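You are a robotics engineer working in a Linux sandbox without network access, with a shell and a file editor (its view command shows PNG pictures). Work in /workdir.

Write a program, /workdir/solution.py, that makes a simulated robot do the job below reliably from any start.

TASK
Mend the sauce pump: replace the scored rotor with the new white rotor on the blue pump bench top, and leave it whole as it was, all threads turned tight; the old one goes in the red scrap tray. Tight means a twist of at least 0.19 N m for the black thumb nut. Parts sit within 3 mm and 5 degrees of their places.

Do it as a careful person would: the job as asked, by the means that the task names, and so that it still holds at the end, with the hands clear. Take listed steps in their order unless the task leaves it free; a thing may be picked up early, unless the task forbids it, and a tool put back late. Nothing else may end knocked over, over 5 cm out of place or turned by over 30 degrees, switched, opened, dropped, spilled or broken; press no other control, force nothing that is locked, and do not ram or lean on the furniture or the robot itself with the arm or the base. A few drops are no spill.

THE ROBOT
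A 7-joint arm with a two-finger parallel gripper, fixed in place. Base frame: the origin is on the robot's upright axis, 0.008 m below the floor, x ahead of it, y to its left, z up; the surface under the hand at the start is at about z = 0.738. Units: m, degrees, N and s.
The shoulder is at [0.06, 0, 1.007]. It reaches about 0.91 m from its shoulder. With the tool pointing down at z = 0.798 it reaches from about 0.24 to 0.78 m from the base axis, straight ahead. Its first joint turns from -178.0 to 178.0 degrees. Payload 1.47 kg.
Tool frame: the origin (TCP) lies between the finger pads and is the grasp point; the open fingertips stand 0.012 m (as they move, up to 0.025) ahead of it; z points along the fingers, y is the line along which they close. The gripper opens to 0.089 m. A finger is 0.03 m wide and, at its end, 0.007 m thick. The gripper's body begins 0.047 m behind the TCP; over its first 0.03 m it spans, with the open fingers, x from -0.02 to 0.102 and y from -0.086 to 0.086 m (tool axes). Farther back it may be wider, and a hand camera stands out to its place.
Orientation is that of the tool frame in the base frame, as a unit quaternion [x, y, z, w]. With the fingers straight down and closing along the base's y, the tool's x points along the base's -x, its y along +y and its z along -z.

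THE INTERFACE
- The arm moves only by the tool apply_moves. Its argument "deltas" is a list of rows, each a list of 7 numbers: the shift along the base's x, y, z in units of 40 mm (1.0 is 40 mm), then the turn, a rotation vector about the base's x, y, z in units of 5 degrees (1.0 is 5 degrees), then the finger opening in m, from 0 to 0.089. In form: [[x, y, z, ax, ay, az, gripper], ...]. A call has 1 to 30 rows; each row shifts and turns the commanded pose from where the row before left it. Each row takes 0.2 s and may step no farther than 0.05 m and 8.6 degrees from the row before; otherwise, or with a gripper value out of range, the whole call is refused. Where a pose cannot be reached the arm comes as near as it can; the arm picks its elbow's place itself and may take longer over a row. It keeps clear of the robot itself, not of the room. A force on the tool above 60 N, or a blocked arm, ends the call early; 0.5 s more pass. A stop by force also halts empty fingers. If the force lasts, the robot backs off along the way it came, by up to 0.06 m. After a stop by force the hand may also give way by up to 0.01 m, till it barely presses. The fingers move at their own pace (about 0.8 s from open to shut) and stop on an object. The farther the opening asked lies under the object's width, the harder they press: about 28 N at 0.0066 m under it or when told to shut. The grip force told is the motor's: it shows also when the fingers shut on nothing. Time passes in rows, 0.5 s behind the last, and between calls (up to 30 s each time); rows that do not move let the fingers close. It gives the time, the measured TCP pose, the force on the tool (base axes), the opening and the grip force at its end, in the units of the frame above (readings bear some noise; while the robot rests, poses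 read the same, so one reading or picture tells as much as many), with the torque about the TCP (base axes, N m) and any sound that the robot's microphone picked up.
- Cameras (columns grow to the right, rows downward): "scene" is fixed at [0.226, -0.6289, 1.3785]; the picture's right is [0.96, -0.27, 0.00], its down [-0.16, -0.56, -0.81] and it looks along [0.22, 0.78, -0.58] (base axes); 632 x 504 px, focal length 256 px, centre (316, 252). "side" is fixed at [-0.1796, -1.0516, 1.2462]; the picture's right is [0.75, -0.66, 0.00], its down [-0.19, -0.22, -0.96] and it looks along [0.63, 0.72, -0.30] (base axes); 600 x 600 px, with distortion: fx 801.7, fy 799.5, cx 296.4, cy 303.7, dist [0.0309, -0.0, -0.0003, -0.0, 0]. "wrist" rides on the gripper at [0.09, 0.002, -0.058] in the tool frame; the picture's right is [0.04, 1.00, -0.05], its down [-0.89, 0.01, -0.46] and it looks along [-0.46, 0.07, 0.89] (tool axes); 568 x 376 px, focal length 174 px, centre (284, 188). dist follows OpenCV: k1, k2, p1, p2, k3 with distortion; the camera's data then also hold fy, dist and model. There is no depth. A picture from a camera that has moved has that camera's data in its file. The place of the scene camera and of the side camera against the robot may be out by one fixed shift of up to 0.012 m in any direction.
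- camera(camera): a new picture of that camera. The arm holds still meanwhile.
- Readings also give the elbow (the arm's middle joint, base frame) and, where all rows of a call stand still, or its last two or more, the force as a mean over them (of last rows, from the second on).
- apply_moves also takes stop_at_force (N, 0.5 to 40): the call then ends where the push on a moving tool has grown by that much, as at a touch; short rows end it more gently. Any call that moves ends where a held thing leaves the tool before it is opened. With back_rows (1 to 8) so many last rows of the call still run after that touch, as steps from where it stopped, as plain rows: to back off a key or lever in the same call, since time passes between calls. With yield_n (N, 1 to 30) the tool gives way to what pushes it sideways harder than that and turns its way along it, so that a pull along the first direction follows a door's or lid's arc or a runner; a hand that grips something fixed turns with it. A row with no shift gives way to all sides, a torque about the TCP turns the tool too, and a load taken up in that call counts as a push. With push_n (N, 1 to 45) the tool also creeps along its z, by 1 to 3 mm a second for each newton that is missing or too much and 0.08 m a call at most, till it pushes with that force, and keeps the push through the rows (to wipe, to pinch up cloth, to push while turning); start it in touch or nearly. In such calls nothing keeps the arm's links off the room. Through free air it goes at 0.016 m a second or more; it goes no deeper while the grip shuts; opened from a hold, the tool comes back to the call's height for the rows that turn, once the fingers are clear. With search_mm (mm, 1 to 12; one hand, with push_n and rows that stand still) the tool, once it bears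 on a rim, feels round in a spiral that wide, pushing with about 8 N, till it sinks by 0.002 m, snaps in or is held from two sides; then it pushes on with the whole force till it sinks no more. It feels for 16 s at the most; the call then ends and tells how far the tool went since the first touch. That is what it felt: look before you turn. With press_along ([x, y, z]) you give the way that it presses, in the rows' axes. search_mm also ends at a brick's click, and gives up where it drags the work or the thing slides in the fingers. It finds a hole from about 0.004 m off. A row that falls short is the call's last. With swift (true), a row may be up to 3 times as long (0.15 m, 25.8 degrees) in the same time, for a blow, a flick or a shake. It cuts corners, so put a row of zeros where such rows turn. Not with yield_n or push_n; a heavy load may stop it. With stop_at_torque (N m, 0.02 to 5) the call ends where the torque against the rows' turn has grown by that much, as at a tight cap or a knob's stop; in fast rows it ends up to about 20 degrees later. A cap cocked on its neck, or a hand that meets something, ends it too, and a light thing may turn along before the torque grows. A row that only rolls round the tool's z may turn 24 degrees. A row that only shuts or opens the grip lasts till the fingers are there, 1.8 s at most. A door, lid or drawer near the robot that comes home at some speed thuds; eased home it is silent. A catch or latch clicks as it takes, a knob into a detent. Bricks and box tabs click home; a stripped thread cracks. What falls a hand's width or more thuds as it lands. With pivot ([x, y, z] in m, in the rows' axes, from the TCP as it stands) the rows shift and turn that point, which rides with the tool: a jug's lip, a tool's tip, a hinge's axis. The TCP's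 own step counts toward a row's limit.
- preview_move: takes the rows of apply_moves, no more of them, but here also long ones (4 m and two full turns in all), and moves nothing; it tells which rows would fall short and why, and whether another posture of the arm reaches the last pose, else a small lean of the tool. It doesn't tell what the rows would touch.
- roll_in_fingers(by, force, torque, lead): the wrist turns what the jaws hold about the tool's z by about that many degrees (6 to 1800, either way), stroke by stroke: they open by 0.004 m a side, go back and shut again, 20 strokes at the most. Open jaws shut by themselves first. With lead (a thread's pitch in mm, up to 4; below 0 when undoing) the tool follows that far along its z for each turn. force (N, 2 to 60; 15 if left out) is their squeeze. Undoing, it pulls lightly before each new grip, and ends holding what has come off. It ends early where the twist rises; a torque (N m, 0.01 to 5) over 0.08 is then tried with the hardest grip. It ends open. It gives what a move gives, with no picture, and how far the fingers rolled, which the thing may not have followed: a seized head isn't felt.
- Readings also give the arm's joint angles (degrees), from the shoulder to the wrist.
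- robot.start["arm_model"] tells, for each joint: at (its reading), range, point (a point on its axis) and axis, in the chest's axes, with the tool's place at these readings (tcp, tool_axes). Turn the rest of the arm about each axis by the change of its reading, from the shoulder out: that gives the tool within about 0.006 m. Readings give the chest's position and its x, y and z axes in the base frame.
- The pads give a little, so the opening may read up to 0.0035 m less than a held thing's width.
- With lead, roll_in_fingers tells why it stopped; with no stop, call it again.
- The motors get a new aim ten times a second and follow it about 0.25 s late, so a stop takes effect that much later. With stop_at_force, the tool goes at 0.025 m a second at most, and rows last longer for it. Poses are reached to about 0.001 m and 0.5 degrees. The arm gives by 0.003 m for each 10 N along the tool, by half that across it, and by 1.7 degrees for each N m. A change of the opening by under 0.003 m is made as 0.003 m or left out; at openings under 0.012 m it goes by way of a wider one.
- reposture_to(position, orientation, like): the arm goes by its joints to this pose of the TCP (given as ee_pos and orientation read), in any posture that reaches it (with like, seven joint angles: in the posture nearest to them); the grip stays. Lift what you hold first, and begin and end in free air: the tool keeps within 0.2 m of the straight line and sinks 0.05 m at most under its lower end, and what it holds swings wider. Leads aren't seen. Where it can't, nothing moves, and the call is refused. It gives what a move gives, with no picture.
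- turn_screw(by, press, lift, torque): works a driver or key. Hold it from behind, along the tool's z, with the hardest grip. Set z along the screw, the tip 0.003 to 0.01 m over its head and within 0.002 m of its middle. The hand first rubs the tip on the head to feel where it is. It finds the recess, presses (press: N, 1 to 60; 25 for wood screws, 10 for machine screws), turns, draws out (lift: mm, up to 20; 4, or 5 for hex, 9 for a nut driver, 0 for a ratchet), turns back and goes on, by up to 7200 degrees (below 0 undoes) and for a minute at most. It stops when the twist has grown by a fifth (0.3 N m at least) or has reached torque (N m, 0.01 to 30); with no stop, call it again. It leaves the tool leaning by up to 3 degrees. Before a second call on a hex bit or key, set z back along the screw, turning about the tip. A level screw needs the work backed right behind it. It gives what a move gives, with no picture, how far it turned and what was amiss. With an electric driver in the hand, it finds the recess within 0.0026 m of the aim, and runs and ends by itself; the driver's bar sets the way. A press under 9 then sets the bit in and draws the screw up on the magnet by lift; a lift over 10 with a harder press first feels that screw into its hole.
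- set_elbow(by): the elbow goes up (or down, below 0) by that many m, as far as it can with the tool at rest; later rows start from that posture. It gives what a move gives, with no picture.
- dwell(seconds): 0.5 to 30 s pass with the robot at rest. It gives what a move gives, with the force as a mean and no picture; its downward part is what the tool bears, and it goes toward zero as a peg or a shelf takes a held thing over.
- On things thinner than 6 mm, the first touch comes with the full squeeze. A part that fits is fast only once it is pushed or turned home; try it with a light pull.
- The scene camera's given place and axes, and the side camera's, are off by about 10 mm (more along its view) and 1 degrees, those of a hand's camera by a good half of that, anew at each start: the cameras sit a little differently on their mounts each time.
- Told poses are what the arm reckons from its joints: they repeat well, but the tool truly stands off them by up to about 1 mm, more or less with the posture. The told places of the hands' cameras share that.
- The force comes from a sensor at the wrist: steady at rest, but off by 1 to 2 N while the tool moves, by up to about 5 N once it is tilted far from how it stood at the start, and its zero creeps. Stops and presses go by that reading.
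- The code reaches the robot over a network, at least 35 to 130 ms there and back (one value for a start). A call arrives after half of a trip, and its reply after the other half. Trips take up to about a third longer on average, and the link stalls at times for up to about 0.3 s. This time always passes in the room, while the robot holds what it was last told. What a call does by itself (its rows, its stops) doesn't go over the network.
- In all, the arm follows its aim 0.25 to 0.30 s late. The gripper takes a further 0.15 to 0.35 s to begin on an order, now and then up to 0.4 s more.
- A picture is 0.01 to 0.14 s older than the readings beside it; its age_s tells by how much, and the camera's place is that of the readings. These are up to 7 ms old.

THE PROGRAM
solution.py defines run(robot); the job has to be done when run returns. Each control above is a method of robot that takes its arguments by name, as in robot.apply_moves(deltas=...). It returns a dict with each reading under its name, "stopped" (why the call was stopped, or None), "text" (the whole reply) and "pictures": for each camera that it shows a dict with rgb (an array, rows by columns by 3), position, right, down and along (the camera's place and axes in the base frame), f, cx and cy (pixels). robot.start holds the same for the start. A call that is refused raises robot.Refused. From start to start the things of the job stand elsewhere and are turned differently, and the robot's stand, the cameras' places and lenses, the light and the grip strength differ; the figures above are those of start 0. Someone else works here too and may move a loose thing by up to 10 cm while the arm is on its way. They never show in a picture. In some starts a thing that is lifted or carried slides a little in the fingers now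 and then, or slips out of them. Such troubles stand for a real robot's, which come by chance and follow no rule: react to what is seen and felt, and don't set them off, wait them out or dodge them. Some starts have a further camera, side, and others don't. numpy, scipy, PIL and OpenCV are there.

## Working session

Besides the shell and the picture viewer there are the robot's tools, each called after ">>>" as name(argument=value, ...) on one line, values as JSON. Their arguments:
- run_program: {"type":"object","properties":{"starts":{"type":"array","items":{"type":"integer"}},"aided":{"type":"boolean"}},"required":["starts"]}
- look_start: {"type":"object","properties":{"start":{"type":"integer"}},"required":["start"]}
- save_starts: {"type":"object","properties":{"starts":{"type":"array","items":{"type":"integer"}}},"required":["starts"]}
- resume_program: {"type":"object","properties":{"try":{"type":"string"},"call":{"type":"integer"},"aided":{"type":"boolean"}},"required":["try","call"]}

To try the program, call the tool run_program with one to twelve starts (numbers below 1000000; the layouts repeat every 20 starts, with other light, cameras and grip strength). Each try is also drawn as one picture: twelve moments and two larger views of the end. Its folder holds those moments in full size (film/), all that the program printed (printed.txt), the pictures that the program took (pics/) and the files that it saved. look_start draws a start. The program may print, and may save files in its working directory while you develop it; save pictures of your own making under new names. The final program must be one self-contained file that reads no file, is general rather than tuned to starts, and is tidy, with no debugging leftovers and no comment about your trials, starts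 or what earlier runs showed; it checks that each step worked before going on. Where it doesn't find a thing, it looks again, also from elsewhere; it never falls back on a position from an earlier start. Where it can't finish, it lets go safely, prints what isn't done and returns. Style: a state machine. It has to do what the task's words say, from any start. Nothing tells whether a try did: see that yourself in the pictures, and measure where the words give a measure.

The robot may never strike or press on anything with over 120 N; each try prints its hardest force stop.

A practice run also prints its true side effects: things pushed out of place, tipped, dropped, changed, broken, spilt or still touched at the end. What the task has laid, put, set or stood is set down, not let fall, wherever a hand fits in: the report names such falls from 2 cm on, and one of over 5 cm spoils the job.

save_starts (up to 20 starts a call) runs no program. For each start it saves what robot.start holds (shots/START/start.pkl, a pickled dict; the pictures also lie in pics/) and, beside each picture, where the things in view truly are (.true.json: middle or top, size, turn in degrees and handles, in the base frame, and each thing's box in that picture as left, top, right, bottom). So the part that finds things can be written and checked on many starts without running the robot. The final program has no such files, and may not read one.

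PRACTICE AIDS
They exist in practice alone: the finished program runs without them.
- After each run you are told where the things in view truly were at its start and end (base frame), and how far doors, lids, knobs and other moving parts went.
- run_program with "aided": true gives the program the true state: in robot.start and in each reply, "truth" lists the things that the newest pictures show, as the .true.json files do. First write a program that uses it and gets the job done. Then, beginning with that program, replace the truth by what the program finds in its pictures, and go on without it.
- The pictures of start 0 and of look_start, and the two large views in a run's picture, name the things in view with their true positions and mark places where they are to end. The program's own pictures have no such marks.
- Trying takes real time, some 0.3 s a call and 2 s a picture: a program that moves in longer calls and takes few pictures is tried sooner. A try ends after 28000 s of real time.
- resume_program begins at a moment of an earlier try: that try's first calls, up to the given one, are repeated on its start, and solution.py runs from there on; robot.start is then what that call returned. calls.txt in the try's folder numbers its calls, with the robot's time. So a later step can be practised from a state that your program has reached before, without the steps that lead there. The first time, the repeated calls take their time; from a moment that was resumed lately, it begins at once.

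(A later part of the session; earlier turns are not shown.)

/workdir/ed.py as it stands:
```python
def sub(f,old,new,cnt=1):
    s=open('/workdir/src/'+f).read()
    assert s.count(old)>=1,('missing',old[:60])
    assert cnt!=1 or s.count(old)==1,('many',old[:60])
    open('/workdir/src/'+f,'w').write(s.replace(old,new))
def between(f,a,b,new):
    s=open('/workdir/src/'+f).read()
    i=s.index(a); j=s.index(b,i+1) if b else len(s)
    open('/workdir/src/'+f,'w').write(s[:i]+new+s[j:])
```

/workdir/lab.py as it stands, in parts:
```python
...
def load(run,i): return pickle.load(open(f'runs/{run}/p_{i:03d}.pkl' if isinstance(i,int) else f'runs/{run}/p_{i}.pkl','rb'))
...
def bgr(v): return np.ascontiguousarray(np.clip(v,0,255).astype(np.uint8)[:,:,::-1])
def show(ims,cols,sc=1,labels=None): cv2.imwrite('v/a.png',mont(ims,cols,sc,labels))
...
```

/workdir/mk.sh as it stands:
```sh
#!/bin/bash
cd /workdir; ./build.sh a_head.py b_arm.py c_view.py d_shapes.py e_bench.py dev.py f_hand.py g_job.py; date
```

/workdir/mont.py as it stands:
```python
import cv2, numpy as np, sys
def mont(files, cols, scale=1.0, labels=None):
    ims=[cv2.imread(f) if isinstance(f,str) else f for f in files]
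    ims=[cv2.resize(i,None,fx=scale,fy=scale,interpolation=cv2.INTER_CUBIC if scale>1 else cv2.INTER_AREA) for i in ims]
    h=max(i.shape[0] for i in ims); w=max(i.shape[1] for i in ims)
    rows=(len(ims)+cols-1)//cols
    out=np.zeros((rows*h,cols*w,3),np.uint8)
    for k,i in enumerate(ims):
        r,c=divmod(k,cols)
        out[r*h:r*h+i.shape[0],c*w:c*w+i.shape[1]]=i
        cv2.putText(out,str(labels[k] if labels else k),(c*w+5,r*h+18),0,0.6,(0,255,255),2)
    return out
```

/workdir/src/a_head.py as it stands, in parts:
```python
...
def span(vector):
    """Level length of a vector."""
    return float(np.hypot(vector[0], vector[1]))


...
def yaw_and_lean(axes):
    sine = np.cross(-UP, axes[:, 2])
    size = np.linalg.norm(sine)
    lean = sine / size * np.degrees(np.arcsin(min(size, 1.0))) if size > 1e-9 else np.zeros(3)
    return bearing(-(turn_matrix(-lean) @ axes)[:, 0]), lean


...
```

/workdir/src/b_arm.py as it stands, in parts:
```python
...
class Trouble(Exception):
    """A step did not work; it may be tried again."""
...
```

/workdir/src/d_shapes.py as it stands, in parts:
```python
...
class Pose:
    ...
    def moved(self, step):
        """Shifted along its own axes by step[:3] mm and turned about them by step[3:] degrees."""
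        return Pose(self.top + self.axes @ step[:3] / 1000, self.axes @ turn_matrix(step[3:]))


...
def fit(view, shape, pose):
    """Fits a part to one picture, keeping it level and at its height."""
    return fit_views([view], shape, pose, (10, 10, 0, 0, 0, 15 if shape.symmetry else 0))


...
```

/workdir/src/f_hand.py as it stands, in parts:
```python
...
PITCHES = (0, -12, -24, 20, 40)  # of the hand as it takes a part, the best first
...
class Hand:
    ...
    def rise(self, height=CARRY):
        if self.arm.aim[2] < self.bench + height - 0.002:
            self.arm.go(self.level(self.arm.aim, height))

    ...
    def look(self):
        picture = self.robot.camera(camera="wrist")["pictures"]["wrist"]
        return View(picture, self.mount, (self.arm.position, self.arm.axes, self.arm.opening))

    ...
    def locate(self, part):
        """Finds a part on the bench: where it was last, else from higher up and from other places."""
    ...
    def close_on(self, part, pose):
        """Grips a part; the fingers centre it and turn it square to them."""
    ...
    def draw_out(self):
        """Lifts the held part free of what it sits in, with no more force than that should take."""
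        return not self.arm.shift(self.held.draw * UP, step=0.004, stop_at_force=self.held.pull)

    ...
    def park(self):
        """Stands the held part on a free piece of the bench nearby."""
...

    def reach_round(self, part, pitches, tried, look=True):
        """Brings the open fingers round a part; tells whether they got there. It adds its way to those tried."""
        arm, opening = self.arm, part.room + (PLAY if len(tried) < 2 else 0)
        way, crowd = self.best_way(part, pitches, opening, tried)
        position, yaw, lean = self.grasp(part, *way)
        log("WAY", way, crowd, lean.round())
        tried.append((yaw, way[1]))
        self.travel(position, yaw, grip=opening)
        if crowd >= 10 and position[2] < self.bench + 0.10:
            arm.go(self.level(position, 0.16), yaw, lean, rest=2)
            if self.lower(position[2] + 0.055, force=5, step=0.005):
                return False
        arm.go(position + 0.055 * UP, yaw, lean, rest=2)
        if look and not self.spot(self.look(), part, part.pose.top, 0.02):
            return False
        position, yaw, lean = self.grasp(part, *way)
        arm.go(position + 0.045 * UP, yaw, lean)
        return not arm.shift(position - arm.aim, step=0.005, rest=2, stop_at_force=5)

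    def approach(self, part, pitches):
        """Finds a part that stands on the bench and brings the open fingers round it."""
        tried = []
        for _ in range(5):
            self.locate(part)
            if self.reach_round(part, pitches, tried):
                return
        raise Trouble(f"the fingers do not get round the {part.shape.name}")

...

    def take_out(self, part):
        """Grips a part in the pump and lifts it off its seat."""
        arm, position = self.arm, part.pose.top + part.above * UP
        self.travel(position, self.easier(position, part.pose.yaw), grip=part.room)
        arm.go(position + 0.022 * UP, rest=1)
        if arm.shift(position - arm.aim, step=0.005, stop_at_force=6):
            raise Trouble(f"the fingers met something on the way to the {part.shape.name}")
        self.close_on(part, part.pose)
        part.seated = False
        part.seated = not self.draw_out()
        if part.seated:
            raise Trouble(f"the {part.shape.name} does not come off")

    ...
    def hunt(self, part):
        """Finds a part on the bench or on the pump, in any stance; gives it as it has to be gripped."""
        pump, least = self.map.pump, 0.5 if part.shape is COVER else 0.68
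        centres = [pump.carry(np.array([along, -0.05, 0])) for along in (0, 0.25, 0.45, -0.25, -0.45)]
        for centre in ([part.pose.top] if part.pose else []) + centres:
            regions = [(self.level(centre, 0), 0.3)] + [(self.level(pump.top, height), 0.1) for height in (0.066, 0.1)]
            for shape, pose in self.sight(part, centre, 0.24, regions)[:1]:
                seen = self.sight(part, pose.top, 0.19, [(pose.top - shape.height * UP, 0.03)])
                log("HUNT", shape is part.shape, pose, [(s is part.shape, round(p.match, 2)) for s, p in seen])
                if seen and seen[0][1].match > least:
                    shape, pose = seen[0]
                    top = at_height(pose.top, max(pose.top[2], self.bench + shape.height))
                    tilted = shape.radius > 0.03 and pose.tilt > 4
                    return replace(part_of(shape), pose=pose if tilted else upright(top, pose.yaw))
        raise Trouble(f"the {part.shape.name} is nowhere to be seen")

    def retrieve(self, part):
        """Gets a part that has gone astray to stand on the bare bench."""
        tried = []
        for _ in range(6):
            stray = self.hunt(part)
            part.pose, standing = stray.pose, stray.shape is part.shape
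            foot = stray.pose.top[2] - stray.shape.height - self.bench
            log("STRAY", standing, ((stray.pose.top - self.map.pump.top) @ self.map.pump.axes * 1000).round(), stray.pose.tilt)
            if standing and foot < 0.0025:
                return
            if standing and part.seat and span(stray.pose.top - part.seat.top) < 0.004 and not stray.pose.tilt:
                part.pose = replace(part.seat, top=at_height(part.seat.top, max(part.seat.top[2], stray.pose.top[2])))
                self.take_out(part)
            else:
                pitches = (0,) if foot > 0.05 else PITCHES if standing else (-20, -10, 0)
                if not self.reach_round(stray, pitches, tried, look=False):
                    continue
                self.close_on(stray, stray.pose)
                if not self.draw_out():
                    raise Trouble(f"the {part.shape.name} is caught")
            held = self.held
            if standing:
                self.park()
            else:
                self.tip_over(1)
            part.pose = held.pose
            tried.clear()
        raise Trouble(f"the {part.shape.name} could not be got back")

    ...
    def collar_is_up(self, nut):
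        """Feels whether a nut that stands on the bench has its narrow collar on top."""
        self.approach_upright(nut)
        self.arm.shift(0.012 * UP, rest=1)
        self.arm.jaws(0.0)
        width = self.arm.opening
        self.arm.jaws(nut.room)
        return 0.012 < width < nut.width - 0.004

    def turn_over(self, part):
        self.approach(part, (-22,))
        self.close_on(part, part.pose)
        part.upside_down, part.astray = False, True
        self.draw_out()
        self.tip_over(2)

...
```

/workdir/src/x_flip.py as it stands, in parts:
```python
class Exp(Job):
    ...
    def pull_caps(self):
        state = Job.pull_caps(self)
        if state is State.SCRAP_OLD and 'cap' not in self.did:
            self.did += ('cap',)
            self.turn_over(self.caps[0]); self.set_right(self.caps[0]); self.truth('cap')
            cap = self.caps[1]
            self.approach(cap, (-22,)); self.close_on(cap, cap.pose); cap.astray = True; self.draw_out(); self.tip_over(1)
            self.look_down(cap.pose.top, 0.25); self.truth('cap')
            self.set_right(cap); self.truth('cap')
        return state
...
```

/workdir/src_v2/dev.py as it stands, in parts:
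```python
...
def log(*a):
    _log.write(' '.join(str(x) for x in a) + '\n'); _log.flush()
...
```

```bash
cd /workdir && f=runs/021_start67/log.txt; n=$(grep -n "^WAY" $f | head -1 | cut -d: -f1); sed -n "$n,+75p" $f | grep -v PIC | cut -c1-200 | sed 's/<unscrew//; s/<work//'
```

```text
WAY (180, -22) 0 [-14. -17.   0.]
#80 t149 go<travel<reach_round<approach [370.2 512.6 910.8] F [-0.1  0.   0. ] Tz 0.01 op 55.5/0 yaw -39.2 lean 0.2 J3 36 J7 -70  
#81 t151 go<reach_round<approach<turn_over [370.3 513.3 817.1] F [ 0.6 -0.  -0.4] Tz -0.01 op 55.5/0 yaw -39.0 lean 21.9 J3 25 J7 -53  
#83 t152 go<reach_round<approach<turn_over [370.3 511.7 806.8] F [ 0.2 -0.2  0.1] Tz 0.01 op 55.5/0 yaw -39.0 lean 21.9 J3 24 J7 -52  
#84 t154 shift<reach_round<approach<turn_over [370.3 512.  761.9] F [ 0.2 -0.1 -0.1] Tz 0.02 op 55.5/0 yaw -39.0 lean 21.9 J3 23 J7 -50 {'stop_at_force': 5} 
#85 t156 jaws<close_on<turn_over [370.8 512.7 762.1] F [ 0.2 -0.1  0.3] Tz 0.0 op 29.2/28 yaw -39.2 lean 21.9 J3 23 J7 -50  
#86 t157 shift<draw_out<turn_over [370.9 511.8 777.1] F [ 0.1 -0.2 -0.5] Tz 0.01 op 29.2/27 yaw -39.2 lean 21.9 J3 23 J7 -51 {'stop_at_force': 5} 
#87 t159 go<rise<travel<tip_over [370.6 512.4 910.6] F [ 0.3  0.1 -0.3] Tz 0.0 op 29.2/28 yaw -39.2 lean 0.3 J3 36 J7 -70  
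#88 t162 go<travel<tip_over<turn_over [317.8 536.2 910.3] F [ 0.3 -0.1  0. ] Tz 0.0 op 29.2/28 yaw -115.8 lean 0.1 J3 24 J7 8  
#89 t163 lift_elbow<tip_over<turn_over [317.6 536.2 910.4] F [ 0.4  0.3 -0.2] Tz 0.0 op 29.2/28 yaw -115.6 lean 0.1 J3 24 J7 8 {'by': 0.3} out of reach, approached as far as the arm can: row 1
#90 t165 go<swing<tip_over<turn_over [317.3 537.5 799.4] F [ 0.2 -0.2  0. ] Tz 0.01 op 29.2/28 yaw -115.6 lean 0.1 J3 21 J7 11  
#91 t167 go<swing<tip_over<turn_over [309.  518.6 789. ] F [0.  0.4 0.3] Tz 0.02 op 29.2/28 yaw -115.7 lean 59.9 J3 -30 J7 26  
#92 t172 shift<lower<tip_over<turn_over [308.5 518.5 757.8] F [0.  0.2 1.5] Tz 0.03 op 29.2/28 yaw -115.7 lean 59.8 J3 -28 J7 25 {'stop_at_force': 3.0} stopped in row 19: the force on the tool changed
#94 t173 jaws<release<release<tip_over [308.5 518.5 757.8] F [0.2 0.3 0.9] Tz 0.05 op 44.4/0 yaw -115.7 lean 59.8 J3 -28 J7 25  
#95 t174 go<swing<tip_over<turn_over [310.4 520.9 763. ] F [0.  0.3 0.5] Tz 0.01 op 44.4/0 yaw -115.6 lean 60.3 J3 -28 J7 25  
#96 t176 go<swing<tip_over<turn_over [312.9 525.6 768.3] F [-0.1  0.   0.6] Tz 0.01 op 44.4/0 yaw -115.6 lean 40.1 J3 -24 J7 31  
#97 t177 go<swing<tip_over<turn_over [315.2 530.8 772.1] F [ 0.3 -0.1  0.2] Tz 0.03 op 44.4/0 yaw -115.8 lean 19.9 J3 18 J7 25  
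#98 t178 go<swing<tip_over<turn_over [317.3 536.7 772.4] F [ 0.5  0.  -0.1] Tz 0.0 op 44.4/0 yaw -115.7 lean 0.3 J3 25 J7 14  
#99 t180 go<swing<tip_over<turn_over [320.  542.6 771.9] F [ 0.4 -0.3  0. ] Tz -0.03 op 44.4/0 yaw -115.7 lean 19.9 J3 23 J7 9  
#100 t181 go<swing<tip_over<turn_over [320.3 542.9 763.4] F [ 0.5 -0.3  0. ] Tz -0.04 op 44.4/0 yaw -115.6 lean 19.9 J3 23 J7 9  
#101 t182 jaws<close_on<tip_over<turn_over [320.3 542.7 763.5] F [ 0.4 -0.2  0. ] Tz -0.03 op 28.9/28 yaw -115.6 lean 19.9 J3 23 J7 9  
#102 t184 go<swing<tip_over<turn_over [318.1 536.7 795.4] F [ 0.5 -0.1 -0.2] Tz -0.01 op 28.9/28 yaw -115.6 lean 0.1 J3 26 J7 13  
#103 t186 go<swing<tip_over<turn_over [310.1 521.5 785.9] F [0.  0.6 0.6] Tz 0.0 op 28.9/28 yaw -115.4 lean 59.9 J3 -40 J7 36  
#104 t190 shift<lower<tip_over<turn_over [311.  521.3 757.4] F [0.  0.  1.5] Tz 0.05 op 28.9/28 yaw -115.6 lean 59.8 J3 -38 J7 37 {'stop_at_force': 3.0} stopped in row 17: the force on the tool change
#106 t192 jaws<release<release<tip_over [311.  521.4 757.4] F [0.  0.3 0.9] Tz 0.02 op 44.0/0 yaw -115.4 lean 59.8 J3 -38 J7 37  
#107 t193 shift<tip_over<turn_over [310.3 521.3 807.1] F [0.3 0.2 0.5] Tz 0.05 op 44.0/0 yaw -115.4 lean 59.8 J3 -41 J7 35  
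#108 t196 go<rise<tip_over<turn_over [310.9 520.5 911.3] F [ 0.3 -0.2 -0.2] Tz -0.01 op 44.0/0 yaw -115.7 lean 0.2 J3 27 J7 8  
#109 t198 go<travel<look_down [300.4 500.5 920.1] F [ 0.1 -0.2  0.1] Tz 0.0 op 88.8/0 yaw -115.6 lean 0.0 J3 28 J7 7  
TRUTH nut []
#111 t202 go<travel<sight<hunt [317.8 537.2 970. ] F [ 0.2 -0.1 -0. ] Tz 0.0 op 88.8/0 yaw -0.5 lean 0.3 J3 46 J7 -102  
#113 t206 go<travel<sight<hunt [317.8 537.6 969.9] F [ 0.3  0.  -0.1] Tz 0.0 op 88.8/0 yaw -115.7 lean 0.1 J3 26 J7 7  
#115 t210 go<travel<sight<hunt [317.8 538.1 970. ] F [ 0.3 -0.  -0.1] Tz 0.0 op 88.8/0 yaw 129.3 lean 0.1 J3 9 J7 118  
#117 t215 go<travel<sight<hunt [318.6 537.1 919.9] F [ 0.2  0.2 -0.3] Tz 0.0 op 88.8/0 yaw 129.3 lean 0.0 J3 8 J7 118  
#119 t219 go<travel<sight<hunt [318.1 537.2 919.8] F [0.3 0.  0.1] Tz 0.01 op 88.8/0 yaw -115.7 lean 0.1 J3 27 J7 8  
#121 t223 go<travel<sight<hunt [318.6 537.  919.8] F [ 0.2 -0.  -0.1] Tz 0.01 op 88.8/0 yaw -0.9 lean 0.2 J3 46 J7 -99  
HUNT True Pose(top=array([0.31812071, 0.53635646, 0.74489409]), axes=array([[ 0.99999868,  0.00000267,  0.00162748],
       [ 0.00000267,  0.99999463, -0.0032764 ],
       [-0.00162748,  0.0032764 ,  0.99999331]]), match=np.float64(0.9638615014272673)) [(True, np.float64(0.89)), (False, np.float64(0.67))]
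STRAY True [-241.   -4.   18.] 0.0
#123 t228 go<travel<look_down<locate [300.9 499.7 920. ] F [ 0.4  0.  -0. ] Tz 0.01 op 88.8/0 yaw -115.2 lean 0.4 J3 29 J7 7  
WAY (180, 0) 0 [0. 0. 0.]
#125 t230 go<travel<reach_round<approach [319.2 537.  910.3] F [ 0.2  0.1 -0.1] Tz 0.01 op 55.9/0 yaw 179.9 lean 0.4 J3 18 J7 70  
#126 t232 go<reach_round<approach<approach_upright [318.5 537.2 812.5] F [ 0.6  0.1 -0.2] Tz 0.01 op 55.9/0 yaw 179.9 lean 0.0 J3 16 J7 72  
#128 t233 go<reach_round<approach<approach_upright [320.8 536.5 803.3] F [0.5 0.1 0.1] Tz 0.0 op 55.9/0 yaw 179.8 lean 0.0 J3 16 J7 72  
#129 t236 shift<reach_round<approach<approach_upright [320.9 536.5 757.5] F [0.5 0.  0. ] Tz 0.01 op 55.9/0 yaw 179.9 lean 0.0 J3 14 J7 72 {'stop_at_force': 5} 
#131 t238 go<rise<travel<look_down [320.8 536.2 910. ] F [ 0.6  0.  -0.1] Tz 0.01 op 55.9/0 yaw 179.9 lean 0.1 J3 17 J7 70  
#132 t241 go<travel<look_down<locate [303.9 500.2 920.7] F [ 0.4  0.  -0. ] Tz 0.01 op 88.8/0 yaw -116.0 lean 0.4 J3 28 J7 7  
WAY (180, 0) 0 [0. 0. 0.]
#134 t243 go<travel<reach_round<approach [319.  537.2 911.2] F [0.6 0.1 0.3] Tz 0.01 op 55.9/0 yaw -179.8 lean 0.2 J3 17 J7 70  
#135 t245 go<reach_round<approach<approach_upright [318.6 537.  813.8] F [ 0.4  0.  -0.3] Tz 0.01 op 55.9/0 yaw -179.7 lean 0.2 J3 17 J7 72  
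#137 t246 go<reach_round<approach<approach_upright [321.9 536.5 803.3] F [ 0.2  0.  -0.2] Tz 0.0 op 55.9/0 yaw 179.8 lean 0.1 J3 17 J7 72  
#138 t249 shift<reach_round<approach<approach_upright [322.  536.6 758. ] F [ 0.5 -0.1  0.2] Tz 0.0 op 55.9/0 yaw 179.8 lean 0.2 J3 16 J7 73 {'stop_at_force': 5} 
#140 t251 go<rise<travel<look_down [321.5 536.4 910. ] F [ 0.6  0.  -0.4] Tz 0.0 op 55.9/0 yaw 179.9 lean 0.2 J3 18 J7 70  
#141 t254 go<travel<look_down<locate [303.6 500.3 920.1] F [ 0.4 -0.1  0. ] Tz 0.0 op 88.8/0 yaw -115.8 lean 0.3 J3 29 J7 8  
WAY (180, 0) 0 [0. 0. 0.]
#143 t256 go<travel<reach_round<approach [318.2 537.7 910.7] F [ 0.5 -0.4  0. ] Tz 0.01 op 55.9/0 yaw -180.0 lean 0.1 J3 18 J7 70  
#144 t258 go<reach_round<approach<approach_upright [318.6 537.5 813. ] F [ 0.5  0.  -0.3] Tz 0.01 op 55.9/0 yaw 179.9 lean 0.0 J3 16 J7 72  
```

```bash
cd /workdir && f=runs/021_start73/log.txt; grep -B7 -m1 "slipped" $f | cut -c1-220;  grep -E "^(WAY|STRAY|PICK|TRUTH|PRINT)" $f | head -12 | cut -c1-200; grep -E "^(WAY|STRAY|PICK|TRUTH|PRINT)" runs/021_start63/log.txt | head -22 | cut -c1-200
```

```text
#80 t140 shift<reach_round<approach<turn_over [115.4 646.3 771.3] F [-0.1 -0.1  0.1] Tz 0.0 op 56.0/0 yaw -27.9 lean 22.0 J3 22 J7 -46 {'stop_at_force': 5} 
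#81 t142 jaws<close_on<turn_over<unscrew [115.4 646.3 771.4] F [-0.1 -0.1  0.2] Tz 0.01 op 30.0/28 yaw -27.9 lean 22.0 J3 22 J7 -46  
#82 t144 shift<draw_out<turn_over<unscrew [115.7 645.6 785.8] F [-0.1 -0.1 -0.1] Tz -0.01 op 30.0/28 yaw -27.9 lean 22.0 J3 22 J7 -46 {'stop_at_force': 5} 
#83 t145 go<rise<travel<tip_over [114.  645.1 919.5] F [-0.3  0.  -0.4] Tz 0.0 op 30.0/28 yaw -27.5 lean 0.2 J3 34 J7 -55  
#84 t147 go<travel<tip_over<turn_over [ 75.3 613.7 920. ] F [ 0.3 -0.2  0.3] Tz 0.01 op 0.0/20 yaw -70.0 lean 0.2 J3 29 J7 -12  heard: thud | stopped in row 7: the held thing left the tool; the commanded pose is now the 
#85 t148 check_hold<go<travel<tip_over [ 75.1 613.8 919.7] F [ 0.1 -0.   0.1] Tz 0.01 op 0.0/19 yaw -69.9 lean 0.0 J3 29 J7 -12 {'seconds': 1.0} 
#86 t150 jaws<release<release<check_hold [ 75.1 613.8 919.7] F [ 0.1 -0.   0.1] Tz 0.01 op 43.6/0 yaw -69.9 lean 0.0 J3 29 J7 -12  
PRINT Could not take the thumb nuts off: the thumb nut slipped out of the fingers.
WAY (195, -22) 0 [-10. -19.   0.]
PRINT Could not take the thumb nuts off: the thumb nut slipped out of the fingers.
STRAY True [-384. -121.   18.] 8.537736462515939e-07
WAY (180, 0) 0 [11.  2. -0.]
WAY (0, 0) 1 [11.  2. -0.]
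WAY (225, 0) 0 [11.  2. -0.]
WAY (285, 0) 0 [11.  2. -0.]
WAY (135, 0) 0 [11.  2. -0.]
PRINT Could not get over a failed step: the fingers do not get round the thumb nut.
STRAY True [-384. -121.   18.] 0.0
WAY (180, 0) 0 [11.  2. -0.]
WAY (0, 0) 1 [11.  2. -0.]
WAY (0, -22) 0 [-17.  14.   0.]
TRUTH nut []
STRAY True [-243.  -18.   18.] 0.0
WAY (180, 0) 0 [0. 0. 0.]
WAY (135, 0) 0 [0. 0. 0.]
WAY (15, 0) 0 [0. 0. 0.]
WAY (225, 0) 0 [0. 0. 0.]
WAY (60, 0) 0 [0. 0. 0.]
PICK thumb nut [-0.21 -2.    0.  ] 0.42
WAY (180, 0) 0 [0. 0. 0.]
WAY (135, 0) 0 [0. 0. 0.]
PICK thumb nut [ 1.08 -2.18  0.  ] 0.43
WAY (180, 0) 0 [0. 0. 0.]
WAY (135, 0) 0 [0. 0. 0.]
PICK thumb nut [ 0.8  -2.24  0.  ] 0.46
WAY (180, 0) 0 [0. 0. 0.]
WAY (135, 0) 0 [0. 0. 0.]
WAY (15, 0) 0 [0. 0. 0.]
WAY (225, 0) 0 [0. 0. 0.]
WAY (60, 0) 0 [0. 0. 0.]
PICK thumb nut [-0.08 -2.96  0.  ] 0.39
WAY (180, 0) 0 [0. 0. 0.]
```

```bash
cd /workdir && python3 - <<'EOF'
from ed import *
between('f_hand.py','    def approach(self','    def take_out','''    def approach(self, part, pitches, look):
        """Finds a part that stands on the bench and brings the open fingers round it."""
        tried = []
        for _ in range(5):
            self.locate(part)
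            if self.reach_round(part, pitches, tried, look):
                return
        part.astray = True
        raise Trouble(f"the fingers do not get round the {part.shape.name}")

    def approach_upright(self, part, look):
        """The same with the upright hand; a part that only a leaning hand gets at is first moved."""
        for _ in range(3):
            self.approach(part, PITCHES, look)
            if span(yaw_and_lean(self.arm.aim_axes)[1]) < 0.7:
                return
            self.close_on(part, part.pose)
            self.draw_out()
            self.park()
        raise Trouble(f"the upright hand does not get at the {part.shape.name}")

    def pick_up(self, part):
        """Takes a part from the bench, having seen just where it stands between the fingers."""
        for _ in range(4):
            self.approach_upright(part, look=True)
            seen = fit(self.look(), part.shape, part.pose)
            log("PICK", part.shape.name, ((seen.top - part.pose.top) * 1000).round(2), round(seen.match, 2))
            if seen.match > 0.5 and span(seen.top - part.pose.top) < 0.002:
                self.close_on(part, seen)
                return self.rise()
        part.astray = True
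        raise Trouble(f"the {part.shape.name} does not show between the fingers")

''')
sub('f_hand.py',"def reach_round(self, part, pitches, tried, look=True):","def reach_round(self, part, pitches, tried, look):")
sub('f_hand.py',"        self.approach_upright(nut)\n","        self.approach_upright(nut, look=False)\n")
sub('f_hand.py',"self.approach(part, (-22,))","self.approach(part, (-22,), look=False)")
sub('f_hand.py','''log("HUNT", shape is part.shape, pose, [(s is part.shape, round(p.match, 2)) for s, p in seen])''','''log("HUNT", shape is part.shape, pose.top.round(4), round(pose.match, 2), [(s is part.shape, round(float(p.match), 2)) for s, p in seen[:3]])''')
sub('f_hand.py',"and not stray.pose.tilt:","and stray.pose.tilt < 1:")
sub('x_flip.py',"self.approach(cap, (-22,))","self.approach(cap, (-22,), False)")
EOF
./build.sh a_head.py b_arm.py c_view.py d_shapes.py e_bench.py dev.py f_hand.py g_job.py x_flip.py; grep -A7 -m1 "WAY (180, 0)" runs/021_start73/log.txt | cut -c1-200; cat sh.py; python3 sh.py 1 2 021_start67:$(grep -m1 -o "PIC [0-9]* release" runs/021_start67/log.txt | cut -d' ' -f2) 021_start63:$(grep -m1 -o "PIC [0-9]* release" runs/021_start63/log.txt | cut -d' ' -f2)
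```

```text
1695 ../solution.py
WAY (180, 0) 0 [11.  2. -0.]
#102 t184 go<travel<reach_round<approach [-55.7 746.2 920.2] F [ 0.1  0.1 -0.1] Tz 0.0 op 56.0/0 yaw 179.8 lean 13.8 J3 11 J7 102  
#103 t185 go<reach_round<approach<approach_upright [-55.  745.4 826.7] F [-0.1  0.2  0. ] Tz -0.01 op 56.0/0 yaw 180.0 lean 11.1 J3 10 J7 102  
#104 PIC 25 look<reach_round<approach<approach_upright
#105 t187 go<rise<travel<look_down [-55.2 745.5 920.3] F [ 0.  -0.2  0. ] Tz 0.0 op 56.0/0 yaw 180.0 lean 14.2 J3 10 J7 102  
#106 t191 go<travel<look_down<locate [-41.7 652.1 929.3] F [-0.   0.   0.3] Tz -0.01 op 88.8/0 yaw -81.0 lean 0.3 J3 31 J7 10  
#107 PIC 26 look<look_down<locate<approach
WAY (0, 0) 1 [11.  2. -0.]
# sh.py out scale cols spec...   spec = run:idx,idx  ; optional env BOX
import sys,pickle,os,cv2
from mont import *
sc=float(sys.argv[1]); cols=int(sys.argv[2]); ims=[];lab=[]
box=[int(v) for v in os.environ.get('BOX','0,0,2000,2000').split(',')]
for spec in sys.argv[3:]:
    r,ix=spec.split(':')
    for i in ix.split(','):
        ims.append(pickle.load(open(f'runs/{r}/p_{int(i):03d}.pkl','rb'))['rgb'][box[1]:box[3],box[0]:box[2],::-1].copy()); lab.append(r.split('start')[1]+':'+i)
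cv2.imwrite('v/a.png',mont(ims,cols,sc,lab))
```

View /workdir/v/a.png

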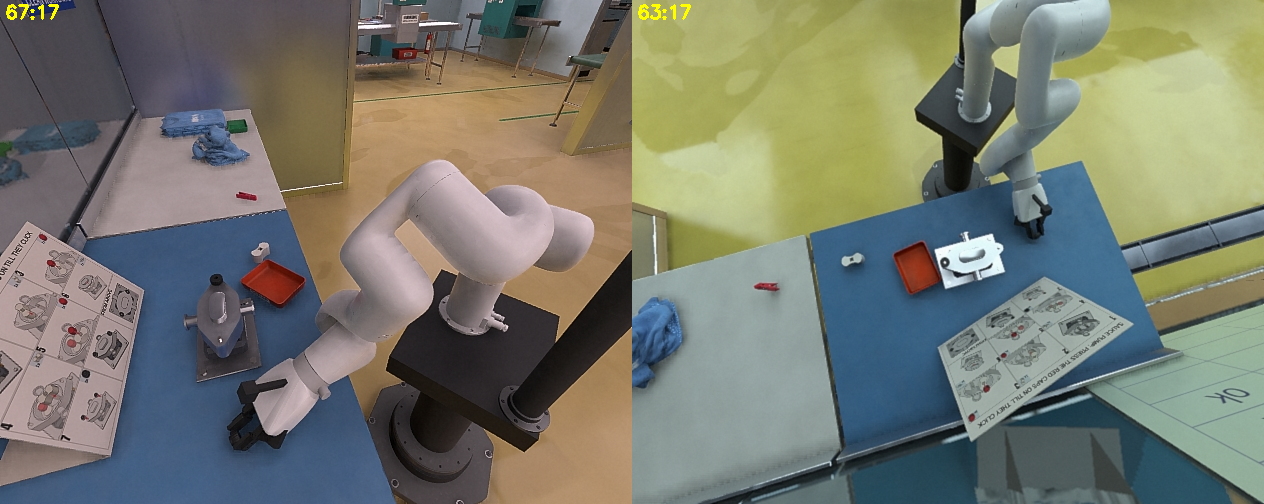

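>>> run_program(starts=[63,67,73,75], aided=true)

```text
start 63: the program ran to its end; ended at 1456 s after 763 calls; force stops 0; side effects: none; picture: runs/022_start63/film.png
truly, at the start (base frame, m): white rotor middle [0.059, -0.726, 0.746], turned 52.0 degrees; pump cover middle [0.379, -0.499, 0.837], turned -129.0 degrees; black thumb nut middle [0.431, -0.433, 0.841], turned -129.0 degrees; black thumb nut middle [0.326, -0.564, 0.843], turned -152.0 degrees; scrap tray top [0.25, -0.62, 0.735], turned -30.0 degrees; red scrap tray middle [0.25, -0.62, 0.746], turned -30.0 degrees
truly, at the end (base frame, m): white rotor middle [0.364, -0.517, 0.812], turned -129.0 degrees; pump cover middle [0.378, -0.499, 0.837], turned -129.0 degrees; black thumb nut middle [0.431, -0.433, 0.841], turned -115.0 degrees; black thumb nut middle [0.326, -0.564, 0.841], turned -53.0 degrees; scored rotor middle [0.231, -0.609, 0.75], turned -120.0 degrees; scrap tray top [0.25, -0.62, 0.735], turned -30.0 degrees; red scrap tray middle [0.25, -0.62, 0.746], turned -30.0 degrees; leaflet middle [0.624, -0.628, 0.863], turned -112.0 degrees
Could not take the thumb nuts off: the white rotor slipped out of the fingers.
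Could not take the thumb nuts off: the thumb nut slipped out of the fingers.
Could not pull the red caps off: there is no room to turn the red cap over.
Could not press the red caps on: the red cap does not go onto its seat.
The pump is mended.

start 67: the program ran to its end; ended at 1388 s after 737 calls; force stops 0; side effects: none; picture: runs/022_start67/film.png
truly, at the start (base frame, m): white rotor middle [0.643, 0.121, 0.746], turned 99.0 degrees; pump cover middle [0.508, 0.387, 0.837], turned -39.0 degrees; black thumb nut middle [0.443, 0.44, 0.843], turned 162.0 degrees; black thumb nut middle [0.573, 0.334, 0.841], turned -39.0 degrees; scrap tray top [0.523, 0.199, 0.735], turned 180.0 degrees; red scrap tray middle [0.523, 0.199, 0.746], turned 180.0 degrees
truly, at the end (base frame, m): white rotor middle [0.526, 0.372, 0.812], turned -40.0 degrees; pump cover middle [0.509, 0.387, 0.837], turned -39.0 degrees; black thumb nut middle [0.443, 0.44, 0.841], turned 34.0 degrees; black thumb nut middle [0.573, 0.334, 0.841], turned -69.0 degrees; scored rotor middle [0.523, 0.199, 0.75], turned 0.0 degrees; scrap tray top [0.523, 0.199, 0.735], turned 180.0 degrees; red scrap tray middle [0.523, 0.199, 0.746], turned 180.0 degrees
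Could not pull the red caps off: there is no room to turn the red cap over.
Could not press the red caps on: the red cap does not go onto its seat.
The pump is mended.

start 73: the program ran to its end; ended at 1292 s after 750 calls; force stops 0; side effects: none; picture: runs/022_start73/film.png
truly, at the start (base frame, m): white rotor middle [0.362, 0.353, 0.755], turned -45.0 degrees; pump cover middle [0.307, 0.578, 0.846], turned -43.0 degrees; black thumb nut middle [0.246, 0.635, 0.852], turned -175.0 degrees; black thumb nut middle [0.369, 0.521, 0.851], turned 40.0 degrees; scrap tray top [0.495, 0.42, 0.744], turned 80.0 degrees; red scrap tray middle [0.495, 0.42, 0.755], turned 80.0 degrees
truly, at the end (base frame, m): white rotor middle [0.324, 0.562, 0.821], turned -43.0 degrees; pump cover middle [0.307, 0.579, 0.846], turned -43.0 degrees; black thumb nut middle [0.246, 0.635, 0.85], turned 15.0 degrees; black thumb nut middle [0.369, 0.521, 0.85], turned 105.0 degrees; scored rotor middle [0.494, 0.419, 0.759], turned -100.0 degrees; scrap tray top [0.495, 0.42, 0.744], turned 80.0 degrees; red scrap tray middle [0.495, 0.42, 0.755], turned 80.0 degrees
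Could not take the cover off: something is in the way of the cover.
Could not pull the red caps off: there is no room to turn the red cap over.
Could not put the scored rotor in the scrap tray: the scrap tray is not where it was seen.
Could not put the scored rotor in the scrap tray: the scrap tray is not where it was seen.
Could not put the scored rotor in the scrap tray: the scrap tray is not where it was seen.
The pump is mended.

start 75: the program ran to its end; ended at 855 s after 452 calls; force stops 0; side effects: none; picture: runs/022_start75/film.png
truly, at the start (base frame, m): white rotor middle [0.546, -0.304, 0.739], turned -174.0 degrees; pump cover middle [0.711, -0.083, 0.83], turned -92.0 degrees; black thumb nut middle [0.714, 0.001, 0.834], turned -92.0 degrees; black thumb nut middle [0.708, -0.167, 0.834], turned -92.0 degrees; scrap tray top [0.701, -0.299, 0.728], turned 73.0 degrees
truly, at the end (base frame, m): white rotor middle [0.712, -0.06, 0.805], turned -2.0 degrees; white rotor middle [0.547, -0.304, 0.739], turned -173.0 degrees; pump cover middle [0.701, 0.116, 0.733], turned -2.0 degrees; red rotor cap middle [0.58, 0.277, 0.731], turned 39.0 degrees; red rotor cap middle [0.552, -0.133, 0.731], turned -106.0 degrees; black thumb nut middle [0.527, 0.133, 0.733], turned -21.0 degrees; black thumb nut middle [0.562, -0.213, 0.733], turned 133.0 degrees; scored rotor middle [0.705, -0.322, 0.743], turned -107.0 degrees; scrap tray top [0.701, -0.299, 0.728], turned 73.0 degrees; red scrap tray middle [0.701, -0.299, 0.739], turned 73.0 degrees
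Could not take the thumb nuts off: the thumb nut slipped out of the fingers.
Could not get over a failed step: the thumb nut slipped out of the fingers.
Could not get over a failed step: the thumb nut slipped out of the fingers.
Could not pull the red caps off: there is no room to turn the red cap over.
Could not fit the new rotor: the fingers closed on 32 mm instead of the white rotor.
Could not fit the new rotor: the fingers closed on 32 mm instead of the white rotor.
Could not fit the new rotor: the fingers closed on 32 mm instead of the white rotor.
Could not fit the new rotor: the fingers closed on 32 mm instead of the white rotor.
Could not fit the new rotor: the fingers closed on 32 mm instead of the white rotor.
Could not fit the new rotor: the fingers closed on 32 mm instead of the white rotor.
Not done: fit the new rotor; press the red caps on; put the cover back; start the thumb nuts on their studs; turn the thumb nuts tight; check the finished job.
```

```bash
cd /workdir && c() { sed 's/<unscrew//; s/<work//; s/Tz [-0-9.]* //; s/J3 [-0-9]* //' | cut -c1-190; }; f=runs/022_start75/log.txt; grep -B9 "slipped" $f | grep -v "PIC\|check_hold" | c; grep -E "^(STRAY|HUNT|TRUTH)" $f | c; grep -B9 -m1 "32 mm" $f | c
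```

```text
#87 t166 go<reach_round<approach<turn_over [728.9 106.6 800.3] F [0.  0.3 0.3] op 55.6/0 yaw -92.1 lean 22.2 J7 -63  
#88 t169 shift<reach_round<approach<turn_over [728.4 106.6 754.7] F [-0.2 -0.1  0.2] op 55.6/0 yaw -92.1 lean 21.9 J7 -61 {'stop_at_force': 5} 
#89 t171 jaws<close_on<turn_over [728.4 106.6 754.8] F [-0.3 -0.1  0.4] op 29.5/28 yaw -92.1 lean 21.9 J7 -61  
#90 t172 shift<draw_out<turn_over [728.4 106.3 770. ] F [-0.5 -0.2  0. ] op 29.5/28 yaw -92.1 lean 21.9 J7 -62 {'stop_at_force': 5} 
#91 t175 go<rise<travel<tip_over [729.1 106.2 903.6] F [ 0.1 -0.2 -0.4] op 29.5/28 yaw -92.1 lean 0.1 J7 -73  
#92 t177 go<travel<tip_over<turn_over [631.1 156.7 903.4] F [ 0.2 -0.3  0. ] op 29.5/28 yaw -164.7 lean 0.2 J7 2  
#93 t179 go<swing<tip_over<turn_over [631.  156.4 822.9] F [-0.2 -0.1  0.3] op 0.0/23 yaw -164.7 lean 0.2 J7 3  heard: thud | stopped in row 5: the held thing left the tool; the commanded po
PRINT Could not take the thumb nuts off: the thumb nut slipped out of the fingers.
--
#139 t266 go<reach_round<approach<turn_over [704.5 112.6 809.8] F [ 0.2 -0.2  0.2] op 56.0/0 yaw -32.4 lean 22.0 J7 -107  
#140 t267 go<reach_round<approach<turn_over [704.3 113.6 799.6] F [-0.2 -0.3  0.3] op 56.0/0 yaw -32.4 lean 22.0 J7 -106  
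#141 t270 shift<reach_round<approach<turn_over [704.1 113.  754.7] F [-0.  -0.1  0.5] op 56.0/0 yaw -31.9 lean 22.0 J7 -103 {'stop_at_force': 5} 
#142 t272 jaws<close_on<turn_over<set_right [704.2 113.  754.8] F [-0.1 -0.1  0.6] op 29.3/28 yaw -31.9 lean 22.0 J7 -103  
#143 t273 shift<draw_out<turn_over<set_right [704.4 112.7 769.5] F [-0.3  0.   0.1] op 29.3/28 yaw -31.9 lean 22.0 J7 -104 {'stop_at_force': 5} 
#144 t275 go<rise<travel<tip_over [703.7 113.2 903.3] F [ 0.2 -0.4  0. ] op 29.3/28 yaw -32.0 lean 0.3 J7 -130  
#145 t278 go<travel<tip_over<turn_over [665.2 138.5 902.6] F [ 0.2 -0.4  0.2] op 0.0/22 yaw -103.1 lean 0.3 J7 -60  heard: thud | stopped in row 10: the held thing left the tool; the command
PRINT Could not get over a failed step: the thumb nut slipped out of the fingers.
--
#163 t311 go<reach_round<retrieve<set_right [659.  140.7 804.7] F [ 0.  -0.4  0.5] op 55.6/0 yaw -120.6 lean 20.0 J7 -35  
#164 t314 shift<reach_round<retrieve<set_right [659.3 141.3 759.3] F [ 0.  -0.4  0.2] op 55.6/0 yaw -120.6 lean 20.0 J7 -34 {'stop_at_force': 5} 
#165 t316 jaws<close_on<retrieve<set_right [659.3 141.3 759.3] F [ 0.  -0.4  0.3] op 29.3/28 yaw -120.6 lean 20.0 J7 -34  
#166 t318 shift<draw_out<retrieve<set_right [659.3 141.3 790.3] F [ 0.1 -0.5 -0.1] op 29.3/28 yaw -120.6 lean 19.9 J7 -34 {'stop_at_force': 12.0} 
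#167 t321 go<rise<travel<tip_over [659.1 141.4 903.5] F [ 0.1 -0.3  0. ] op 29.3/28 yaw -120.7 lean 0.2 J7 -42  
#168 t323 go<travel<tip_over<retrieve [630.8 156.4 904. ] F [ 0.  -0.2 -0.2] op 29.3/28 yaw -164.4 lean 0.2 J7 2  
#169 t325 go<swing<tip_over<retrieve [632.4 157.  789.4] F [ 0.  -0.1  0.3] op 0.0/22 yaw -164.4 lean 0.2 J7 2  stopped in row 7: the held thing left the tool; the commanded pose is now the 
PRINT Could not get over a failed step: the thumb nut slipped out of the fingers.
HUNT False [0.8114 0.1411 0.7451] 0.96 [(True, 0.93), (False, 0.8), (True, 0.51)]
STRAY True [-228.   94.   18.] 8.537736462515939e-07
HUNT False [0.6551 0.1334 0.7537] 0.79 [(False, 0.79), (True, 0.54)]
STRAY False [-215.  -63.   31.] 0.0
HUNT True [0.5271 0.1338 0.7419] 1.0 [(True, 1.0), (False, 0.64)]
STRAY True [-210. -191.   18.] 0.0
HUNT True [0.5803 0.277  0.7379] 1.0 [(True, 1.0), (False, 0.64)]
STRAY True [-355. -143.   15.] 0.0
TRUTH cap [('red rotor cap', [0.58, 0.277, 0.731], 180)]
HUNT True [ 0.5517 -0.1332  0.7372] 1.0 [(True, 1.0), (False, 0.67)]
STRAY True [  56. -157.   14.] 0.0
#381 PIC 70 look<look_down<locate<approach
WAY (180, 20) 3 [  2. -20.   0.]
#382 t752 go<travel<reach_round<approach [ 538.  -305.1  903.3] F [-0.5 -0.4  0.5] op 50.4/0 yaw -174.4 lean 0.2 J7 -39  
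#383 t753 go<reach_round<approach<approach_upright [ 537.2 -304.9  821.4] F [-0.1 -0.4  0.5] op 50.4/0 yaw -174.6 lean 20.2 J7 -63  
#384 PIC 71 look<reach_round<approach<approach_upright
#385 t754 go<reach_round<approach<approach_upright [ 536.9 -303.9  811.7] F [-0.5 -0.2  0.5] op 50.4/0 yaw -174.6 lean 20.1 J7 -64  
#386 t757 shift<reach_round<approach<approach_upright [ 537.5 -304.6  766.9] F [-0.4 -0.3  0.4] op 50.4/0 yaw -174.6 lean 20.1 J7 -67 {'stop_at_force': 5} 
#387 t760 jaws<close_on<approach_upright<pick_up [ 537.5 -304.7  767.1] F [-0.4 -0.3  0.6] op 32.3/27 yaw -174.6 lean 20.1 J7 -67  
#388 t761 jaws<close_on<approach_upright<pick_up [ 537.5 -304.7  767.1] F [-0.4 -0.2  0.6] op 39.2/0 yaw -174.6 lean 20.1 J7 -67  
PRINT Could not fit the new rotor: the fingers closed on 32 mm instead of the white rotor.
```

```bash
cd /workdir && c() { sed 's/<unscrew//; s/<work//; s/Tz [-0-9.]* //; s/J3 [-0-9]* //' | cut -c1-190; }; f=runs/022_start73/log.txt; grep -B8 -A1 "in the way" $f | c; grep -B3 -m2 "^TRAY" $f | c; grep "^TRAY" $f; echo; grep -B8 slipped runs/022_start63/log.txt | grep -v "PIC\|check_hold" | c
```

```text
#288 t540 jaws<close_on<take_out<lift_cover [307.1 578.2 868.5] F [ 0.  -0.3  0.4] op 34.8/28 yaw -42.8 lean 0.1 J7 -56  
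#289 t542 shift<draw_out<take_out<lift_cover [307.7 578.3 890.6] F [ 0.  -0.3 -5.1] op 34.8/28 yaw -42.7 lean 0.1 J7 -56 {'stop_at_force': 16} 
#290 t543 go<rise<travel<hover [307.3 578.2 919.5] F [ 0.   0.  -4.4] op 34.8/28 yaw -42.8 lean 0.1 J7 -57  
#291 t546 go<travel<hover<park [ 77.1 578.4 919.6] F [ 0.1 -0.2 -4.9] op 34.8/28 yaw -42.7 lean 0.1 J7 -35  
#292 t548 go<hover<park<lift_cover [ 77.1 577.8 811.7] F [ 0.2 -0.  -5.1] op 34.8/28 yaw -42.7 lean 0.1 J7 -31  
#293 PIC 54 look<see_hold<hover<park
HOLD cover [0.   0.   1.39] 0.96
#294 t550 shift<lower<set_down<park [ 76.8 578.6 790.2] F [-0.1 -0.3 -4.3] op 34.8/28 yaw -42.7 lean 0.1 J7 -30 {'stop_at_force': 3.0} stopped in row 10: the force on the tool changed by as 
PRINT Could not take the cover off: something is in the way of the cover.
#295 PIC 55 look
#374 t698 go<hover<scrap_old [493.8 420.4 822.8] F [ 0.3 -0.2 -0.1] op 28.8/28 yaw -99.8 lean 0.0 J7 -23  
#375 PIC 71 look<see_hold<hover<scrap_old
HOLD scored rotor [0.   0.   0.63] 0.95
TRAY [-0.6 -1.7  0. ] 0.5849056603773585
--
#380 t705 go<hover<scrap_old [494.1 420.4 823.3] F [ 0.3 -0.1 -0.1] op 28.8/28 yaw -100.4 lean 0.0 J7 -23  
#381 PIC 73 look<see_hold<hover<scrap_old
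HOLD scored rotor [ 0.    0.   -0.13] 0.96
TRAY [-0.7 -1.9  0. ] 0.5849056603773585
TRAY [-0.6 -1.7  0. ] 0.5849056603773585
TRAY [-0.7 -1.9  0. ] 0.5849056603773585
TRAY [-0.4 -1.9  0. ] 0.5555555555555556
TRAY [-1.1 -1.6  0. ] 0.5471698113207547
TRAY [-0.7 -1.6  0. ] 0.5471698113207547
TRAY [-0.4 -1.5  0. ] 0.5925925925925926
TRAY [-0.8 -1.5  0. ] 0.5660377358490566
TRAY [-0.4 -1.7  0. ] 0.5471698113207547
TRAY [-0.2 -1.5  0. ] 0.5740740740740741
TRAY [-0.4 -1.5  0. ] 0.5370370370370371
TRAY [-0.3 -1.6  0. ] 0.6481481481481481

#197 t366 shift<draw_out [  53.  -720.1  804.7] F [ 0.1 -0.5 -0.6] op 67.5/28 yaw -38.1 lean 21.9 J7 106 {'stop_at_force': 12} 
#198 t368 go<rise<travel<tip_over [  52.7 -719.9  910.3] F [ 0.2 -0.3 -0.5] op 67.5/27 yaw -37.6 lean 6.2 J7 122  
#199 t374 go<travel<tip_over [ 510.4 -150.4  910.3] F [ 0.2 -0.6 -0.4] op 67.5/27 yaw 157.5 lean 0.3 J7 7  
#200 t375 go<travel<tip_over [ 507.6 -129.5  909.8] F [ 0.2 -0.6 -0.4] op 67.5/28 yaw 163.9 lean 0.1 J7 2  
#201 t376 lift_elbow<tip_over [ 508.  -129.4  910. ] F [ 0.4 -0.4 -0.4] op 67.5/27 yaw 163.9 lean 0.1 J7 2 {'by': 0.3} out of reach, approached as far as the arm can: row 1
#202 t378 go<swing<tip_over [ 508.9 -127.6  813. ] F [ 0.6 -0.3  0.6] op 35.3/2 yaw 163.9 lean 0.3 J7 10  heard: thud | stopped in row 6: the held thing left the tool; the commanded pose is 
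PRINT Could not take the thumb nuts off: the white rotor slipped out of the fingers.
--
#290 t572 go<rise<travel<hover [ 324.3 -564.9  911.1] F [ 0.4 -0.4  0.4] op 29.7/28 yaw -125.0 lean 0.1 J7 -115  
#291 t573 go<travel<hover<park [ 218.6 -467.7  909.9] F [ 0.2 -0.8  0.2] op 29.7/28 yaw -128.7 lean 0.3 J7 -121  
#292 t575 go<hover<park<take_nut_off [ 219.1 -467.8  798.3] F [ 0.4 -0.6 -0. ] op 29.7/28 yaw -128.7 lean 0.1 J7 -119  
HOLD thumb nut [ 0.   -0.   -0.47] 0.93
#294 t578 shift<lower<set_down<park [ 218.2 -468.   772.9] F [-0.6 -0.8  3. ] op 0.0/22 yaw -128.8 lean 0.1 J7 -118 {'stop_at_force': 3.0} stopped in row 9: the held thing left the tool; the
PRINT Could not take the thumb nuts off: the thumb nut slipped out of the fingers.
```

```bash
cd /workdir && python3 - <<'EOF'
from lab import *
ims=[bgr(load('022_start75',i)['rgb']) for i in (70,72)]+[bgr(load('022_start73',i)['rgb']) for i in (55,71)]
for r in ('022_start75','022_start73'):
    m=np.load(f'runs/{r}/map.npz'); im=np.dstack([m['bare']*200,(m['inland']>0)*80,m['fixed']/.27*255]).astype(np.uint8)[::-1,::-1]
    ims.append(cv2.copyMakeBorder(cv2.resize(im,(376,376)),0,0,96,96,0))
show(ims,3,0.8)
EOF
grep -E "^(TRUTH|STRAY|HUNT)" runs/022_start73/log.txt runs/022_start63/log.txt runs/022_start67/log.txt | cut -c10-200
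```

```text
start73/log.txt:TRUTH nut []
start73/log.txt:HUNT True [0.0573 0.5958 0.7526] 0.97 [(True, 0.89), (False, 0.73), (True, 0.61)]
start73/log.txt:STRAY True [-195. -157.   18.] 0.0
start73/log.txt:HUNT True [0.057  0.5963 0.7565] 1.0 [(True, 1.0), (False, 0.68)]
start73/log.txt:STRAY True [-196. -157.   18.] 0.0
start73/log.txt:TRUTH nut [('black thumb nut', [0.057, 0.596, 0.749], 0), ('black thumb nut', [0.369, 0.521, 0.851], 0)]
start73/log.txt:TRUTH white [('white rotor', [0.496, 0.207, 0.756], 90)]
start73/log.txt:HUNT False [0.4962 0.2072 0.7735] 1.0 [(False, 1.0)]
start73/log.txt:STRAY False [ 391. -143.   33.] 0.0
start73/log.txt:HUNT True [0.496  0.2081 0.7696] 0.99 [(True, 0.98), (False, 0.51)]
start73/log.txt:STRAY True [ 390. -142.   30.] 0.0
start73/log.txt:TRUTH white [('white rotor', [0.496, 0.208, 0.755], 180)]
start73/log.txt:HUNT True [0.1772 0.4779 0.7531] 1.0 [(True, 0.96), (False, 0.65)]
start73/log.txt:STRAY True [ -27. -162.   14.] 8.537736462515939e-07
start63/log.txt:TRUTH nut [('black thumb nut', [0.52, -0.298, 0.74], 180), ('black thumb nut', [0.326, -0.564, 0.843], 0)]
start63/log.txt:HUNT True [ 0.5192 -0.2981  0.7449] 0.98 [(True, 0.92), (False, 0.62)]
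start63/log.txt:STRAY True [-244.  -16.   18.] 0.0
start63/log.txt:HUNT True [ 0.5261 -0.2978  0.7484] 1.0 [(True, 1.0), (False, 0.61)]
start63/log.txt:STRAY True [-249.  -11.   19.] 0.0
start63/log.txt:TRUTH nut [('black thumb nut', [0.526, -0.298, 0.74], 0), ('black thumb nut', [0.326, -0.564, 0.843], 0)]
start63/log.txt:HUNT False [ 0.2964 -0.517   0.7499] 0.55 [(False, 0.5)]
start63/log.txt:HUNT True [ 0.6561 -0.1678  0.7606] 1.0 [(True, 1.0), (False, 0.52)]
start63/log.txt:STRAY True [-432.    9.   31.] 0.0
start63/log.txt:HUNT True [ 0.1928 -0.4562  0.7488] 1.0 [(True, 1.0), (False, 0.67)]
start63/log.txt:STRAY True [  83. -171.   19.] 0.0
start63/log.txt:HUNT True [ 0.5092 -0.1304  0.7458] 1.0 [(True, 0.99), (False, 0.67)]
start63/log.txt:STRAY True [-369. -129.   16.] 8.537736462515939e-07
start63/log.txt:TRUTH cap [('red rotor cap', [0.509, -0.13, 0.738], 180), ('red rotor cap', [0.249, -0.399, 0.738], 0)]
start63/log.txt:HUNT True [ 0.2485 -0.3982  0.745 ] 0.99 [(True, 1.0), (False, 0.67)]
start63/log.txt:STRAY True [   3. -164.   14.] 8.537736462515939e-07
start63/log.txt:HUNT True [ 0.5063 -0.1285  0.745 ] 1.0 [(True, 0.96), (False, 0.65)]
start63/log.txt:STRAY True [-369. -132.   15.] 0.0
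start67/log.txt:TRUTH nut [('black thumb nut', [0.306, 0.526, 0.74], 180), ('black thumb nut', [0.573, 0.334, 0.841], 0)]
start67/log.txt:HUNT True [0.3057 0.5262 0.745 ] 0.93 [(True, 0.9), (False, 0.69)]
start67/log.txt:STRAY True [-244.  -20.   18.] 0.0
start67/log.txt:HUNT True [0.3066 0.5239 0.7488] 1.0 [(True, 1.0), (False, 0.68)]
start67/log.txt:STRAY True [-242.  -21.   18.] 0.0
start67/log.txt:TRUTH nut [('black thumb nut', [0.307, 0.524, 0.74], 0), ('black thumb nut', [0.573, 0.334, 0.841], 0)]
start67/log.txt:TRUTH white [('white rotor', [0.237, 0.426, 0.747], 90)]
start67/log.txt:HUNT False [0.2368 0.4255 0.7653] 0.99 [(False, 0.94)]
start67/log.txt:STRAY False [-234. -141.   34.] 0.0
start67/log.txt:HUNT True [0.2286 0.4375 0.7615] 1.0 [(True, 1.0)]
start67/log.txt:STRAY True [-248. -137.   31.] 0.0
start67/log.txt:TRUTH white [('white rotor', [0.229, 0.438, 0.746], 180)]
start67/log.txt:HUNT True [0.1282 0.5446 0.746 ] 1.0 [(True, 1.0), (False, 0.61)]
start67/log.txt:STRAY True [-394. -118.   15.] 0.0
start67/log.txt:TRUTH cap [('red rotor cap', [0.129, 0.545, 0.738], 180), ('red rotor cap', [0.658, 0.227, 0.738], 0)]
start67/log.txt:HUNT True [0.6682 0.227  0.7448] 1.0 [(True, 1.0), (False, 0.6)]
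start67/log.txt:STRAY True [226. -22.  15.] 8.537736462515939e-07
start67/log.txt:HUNT True [0.1373 0.5269 0.7454] 1.0 [(True, 1.0), (False, 0.61)]
start67/log.txt:STRAY True [-375. -126.   15.] 8.537736462515939e-07
```

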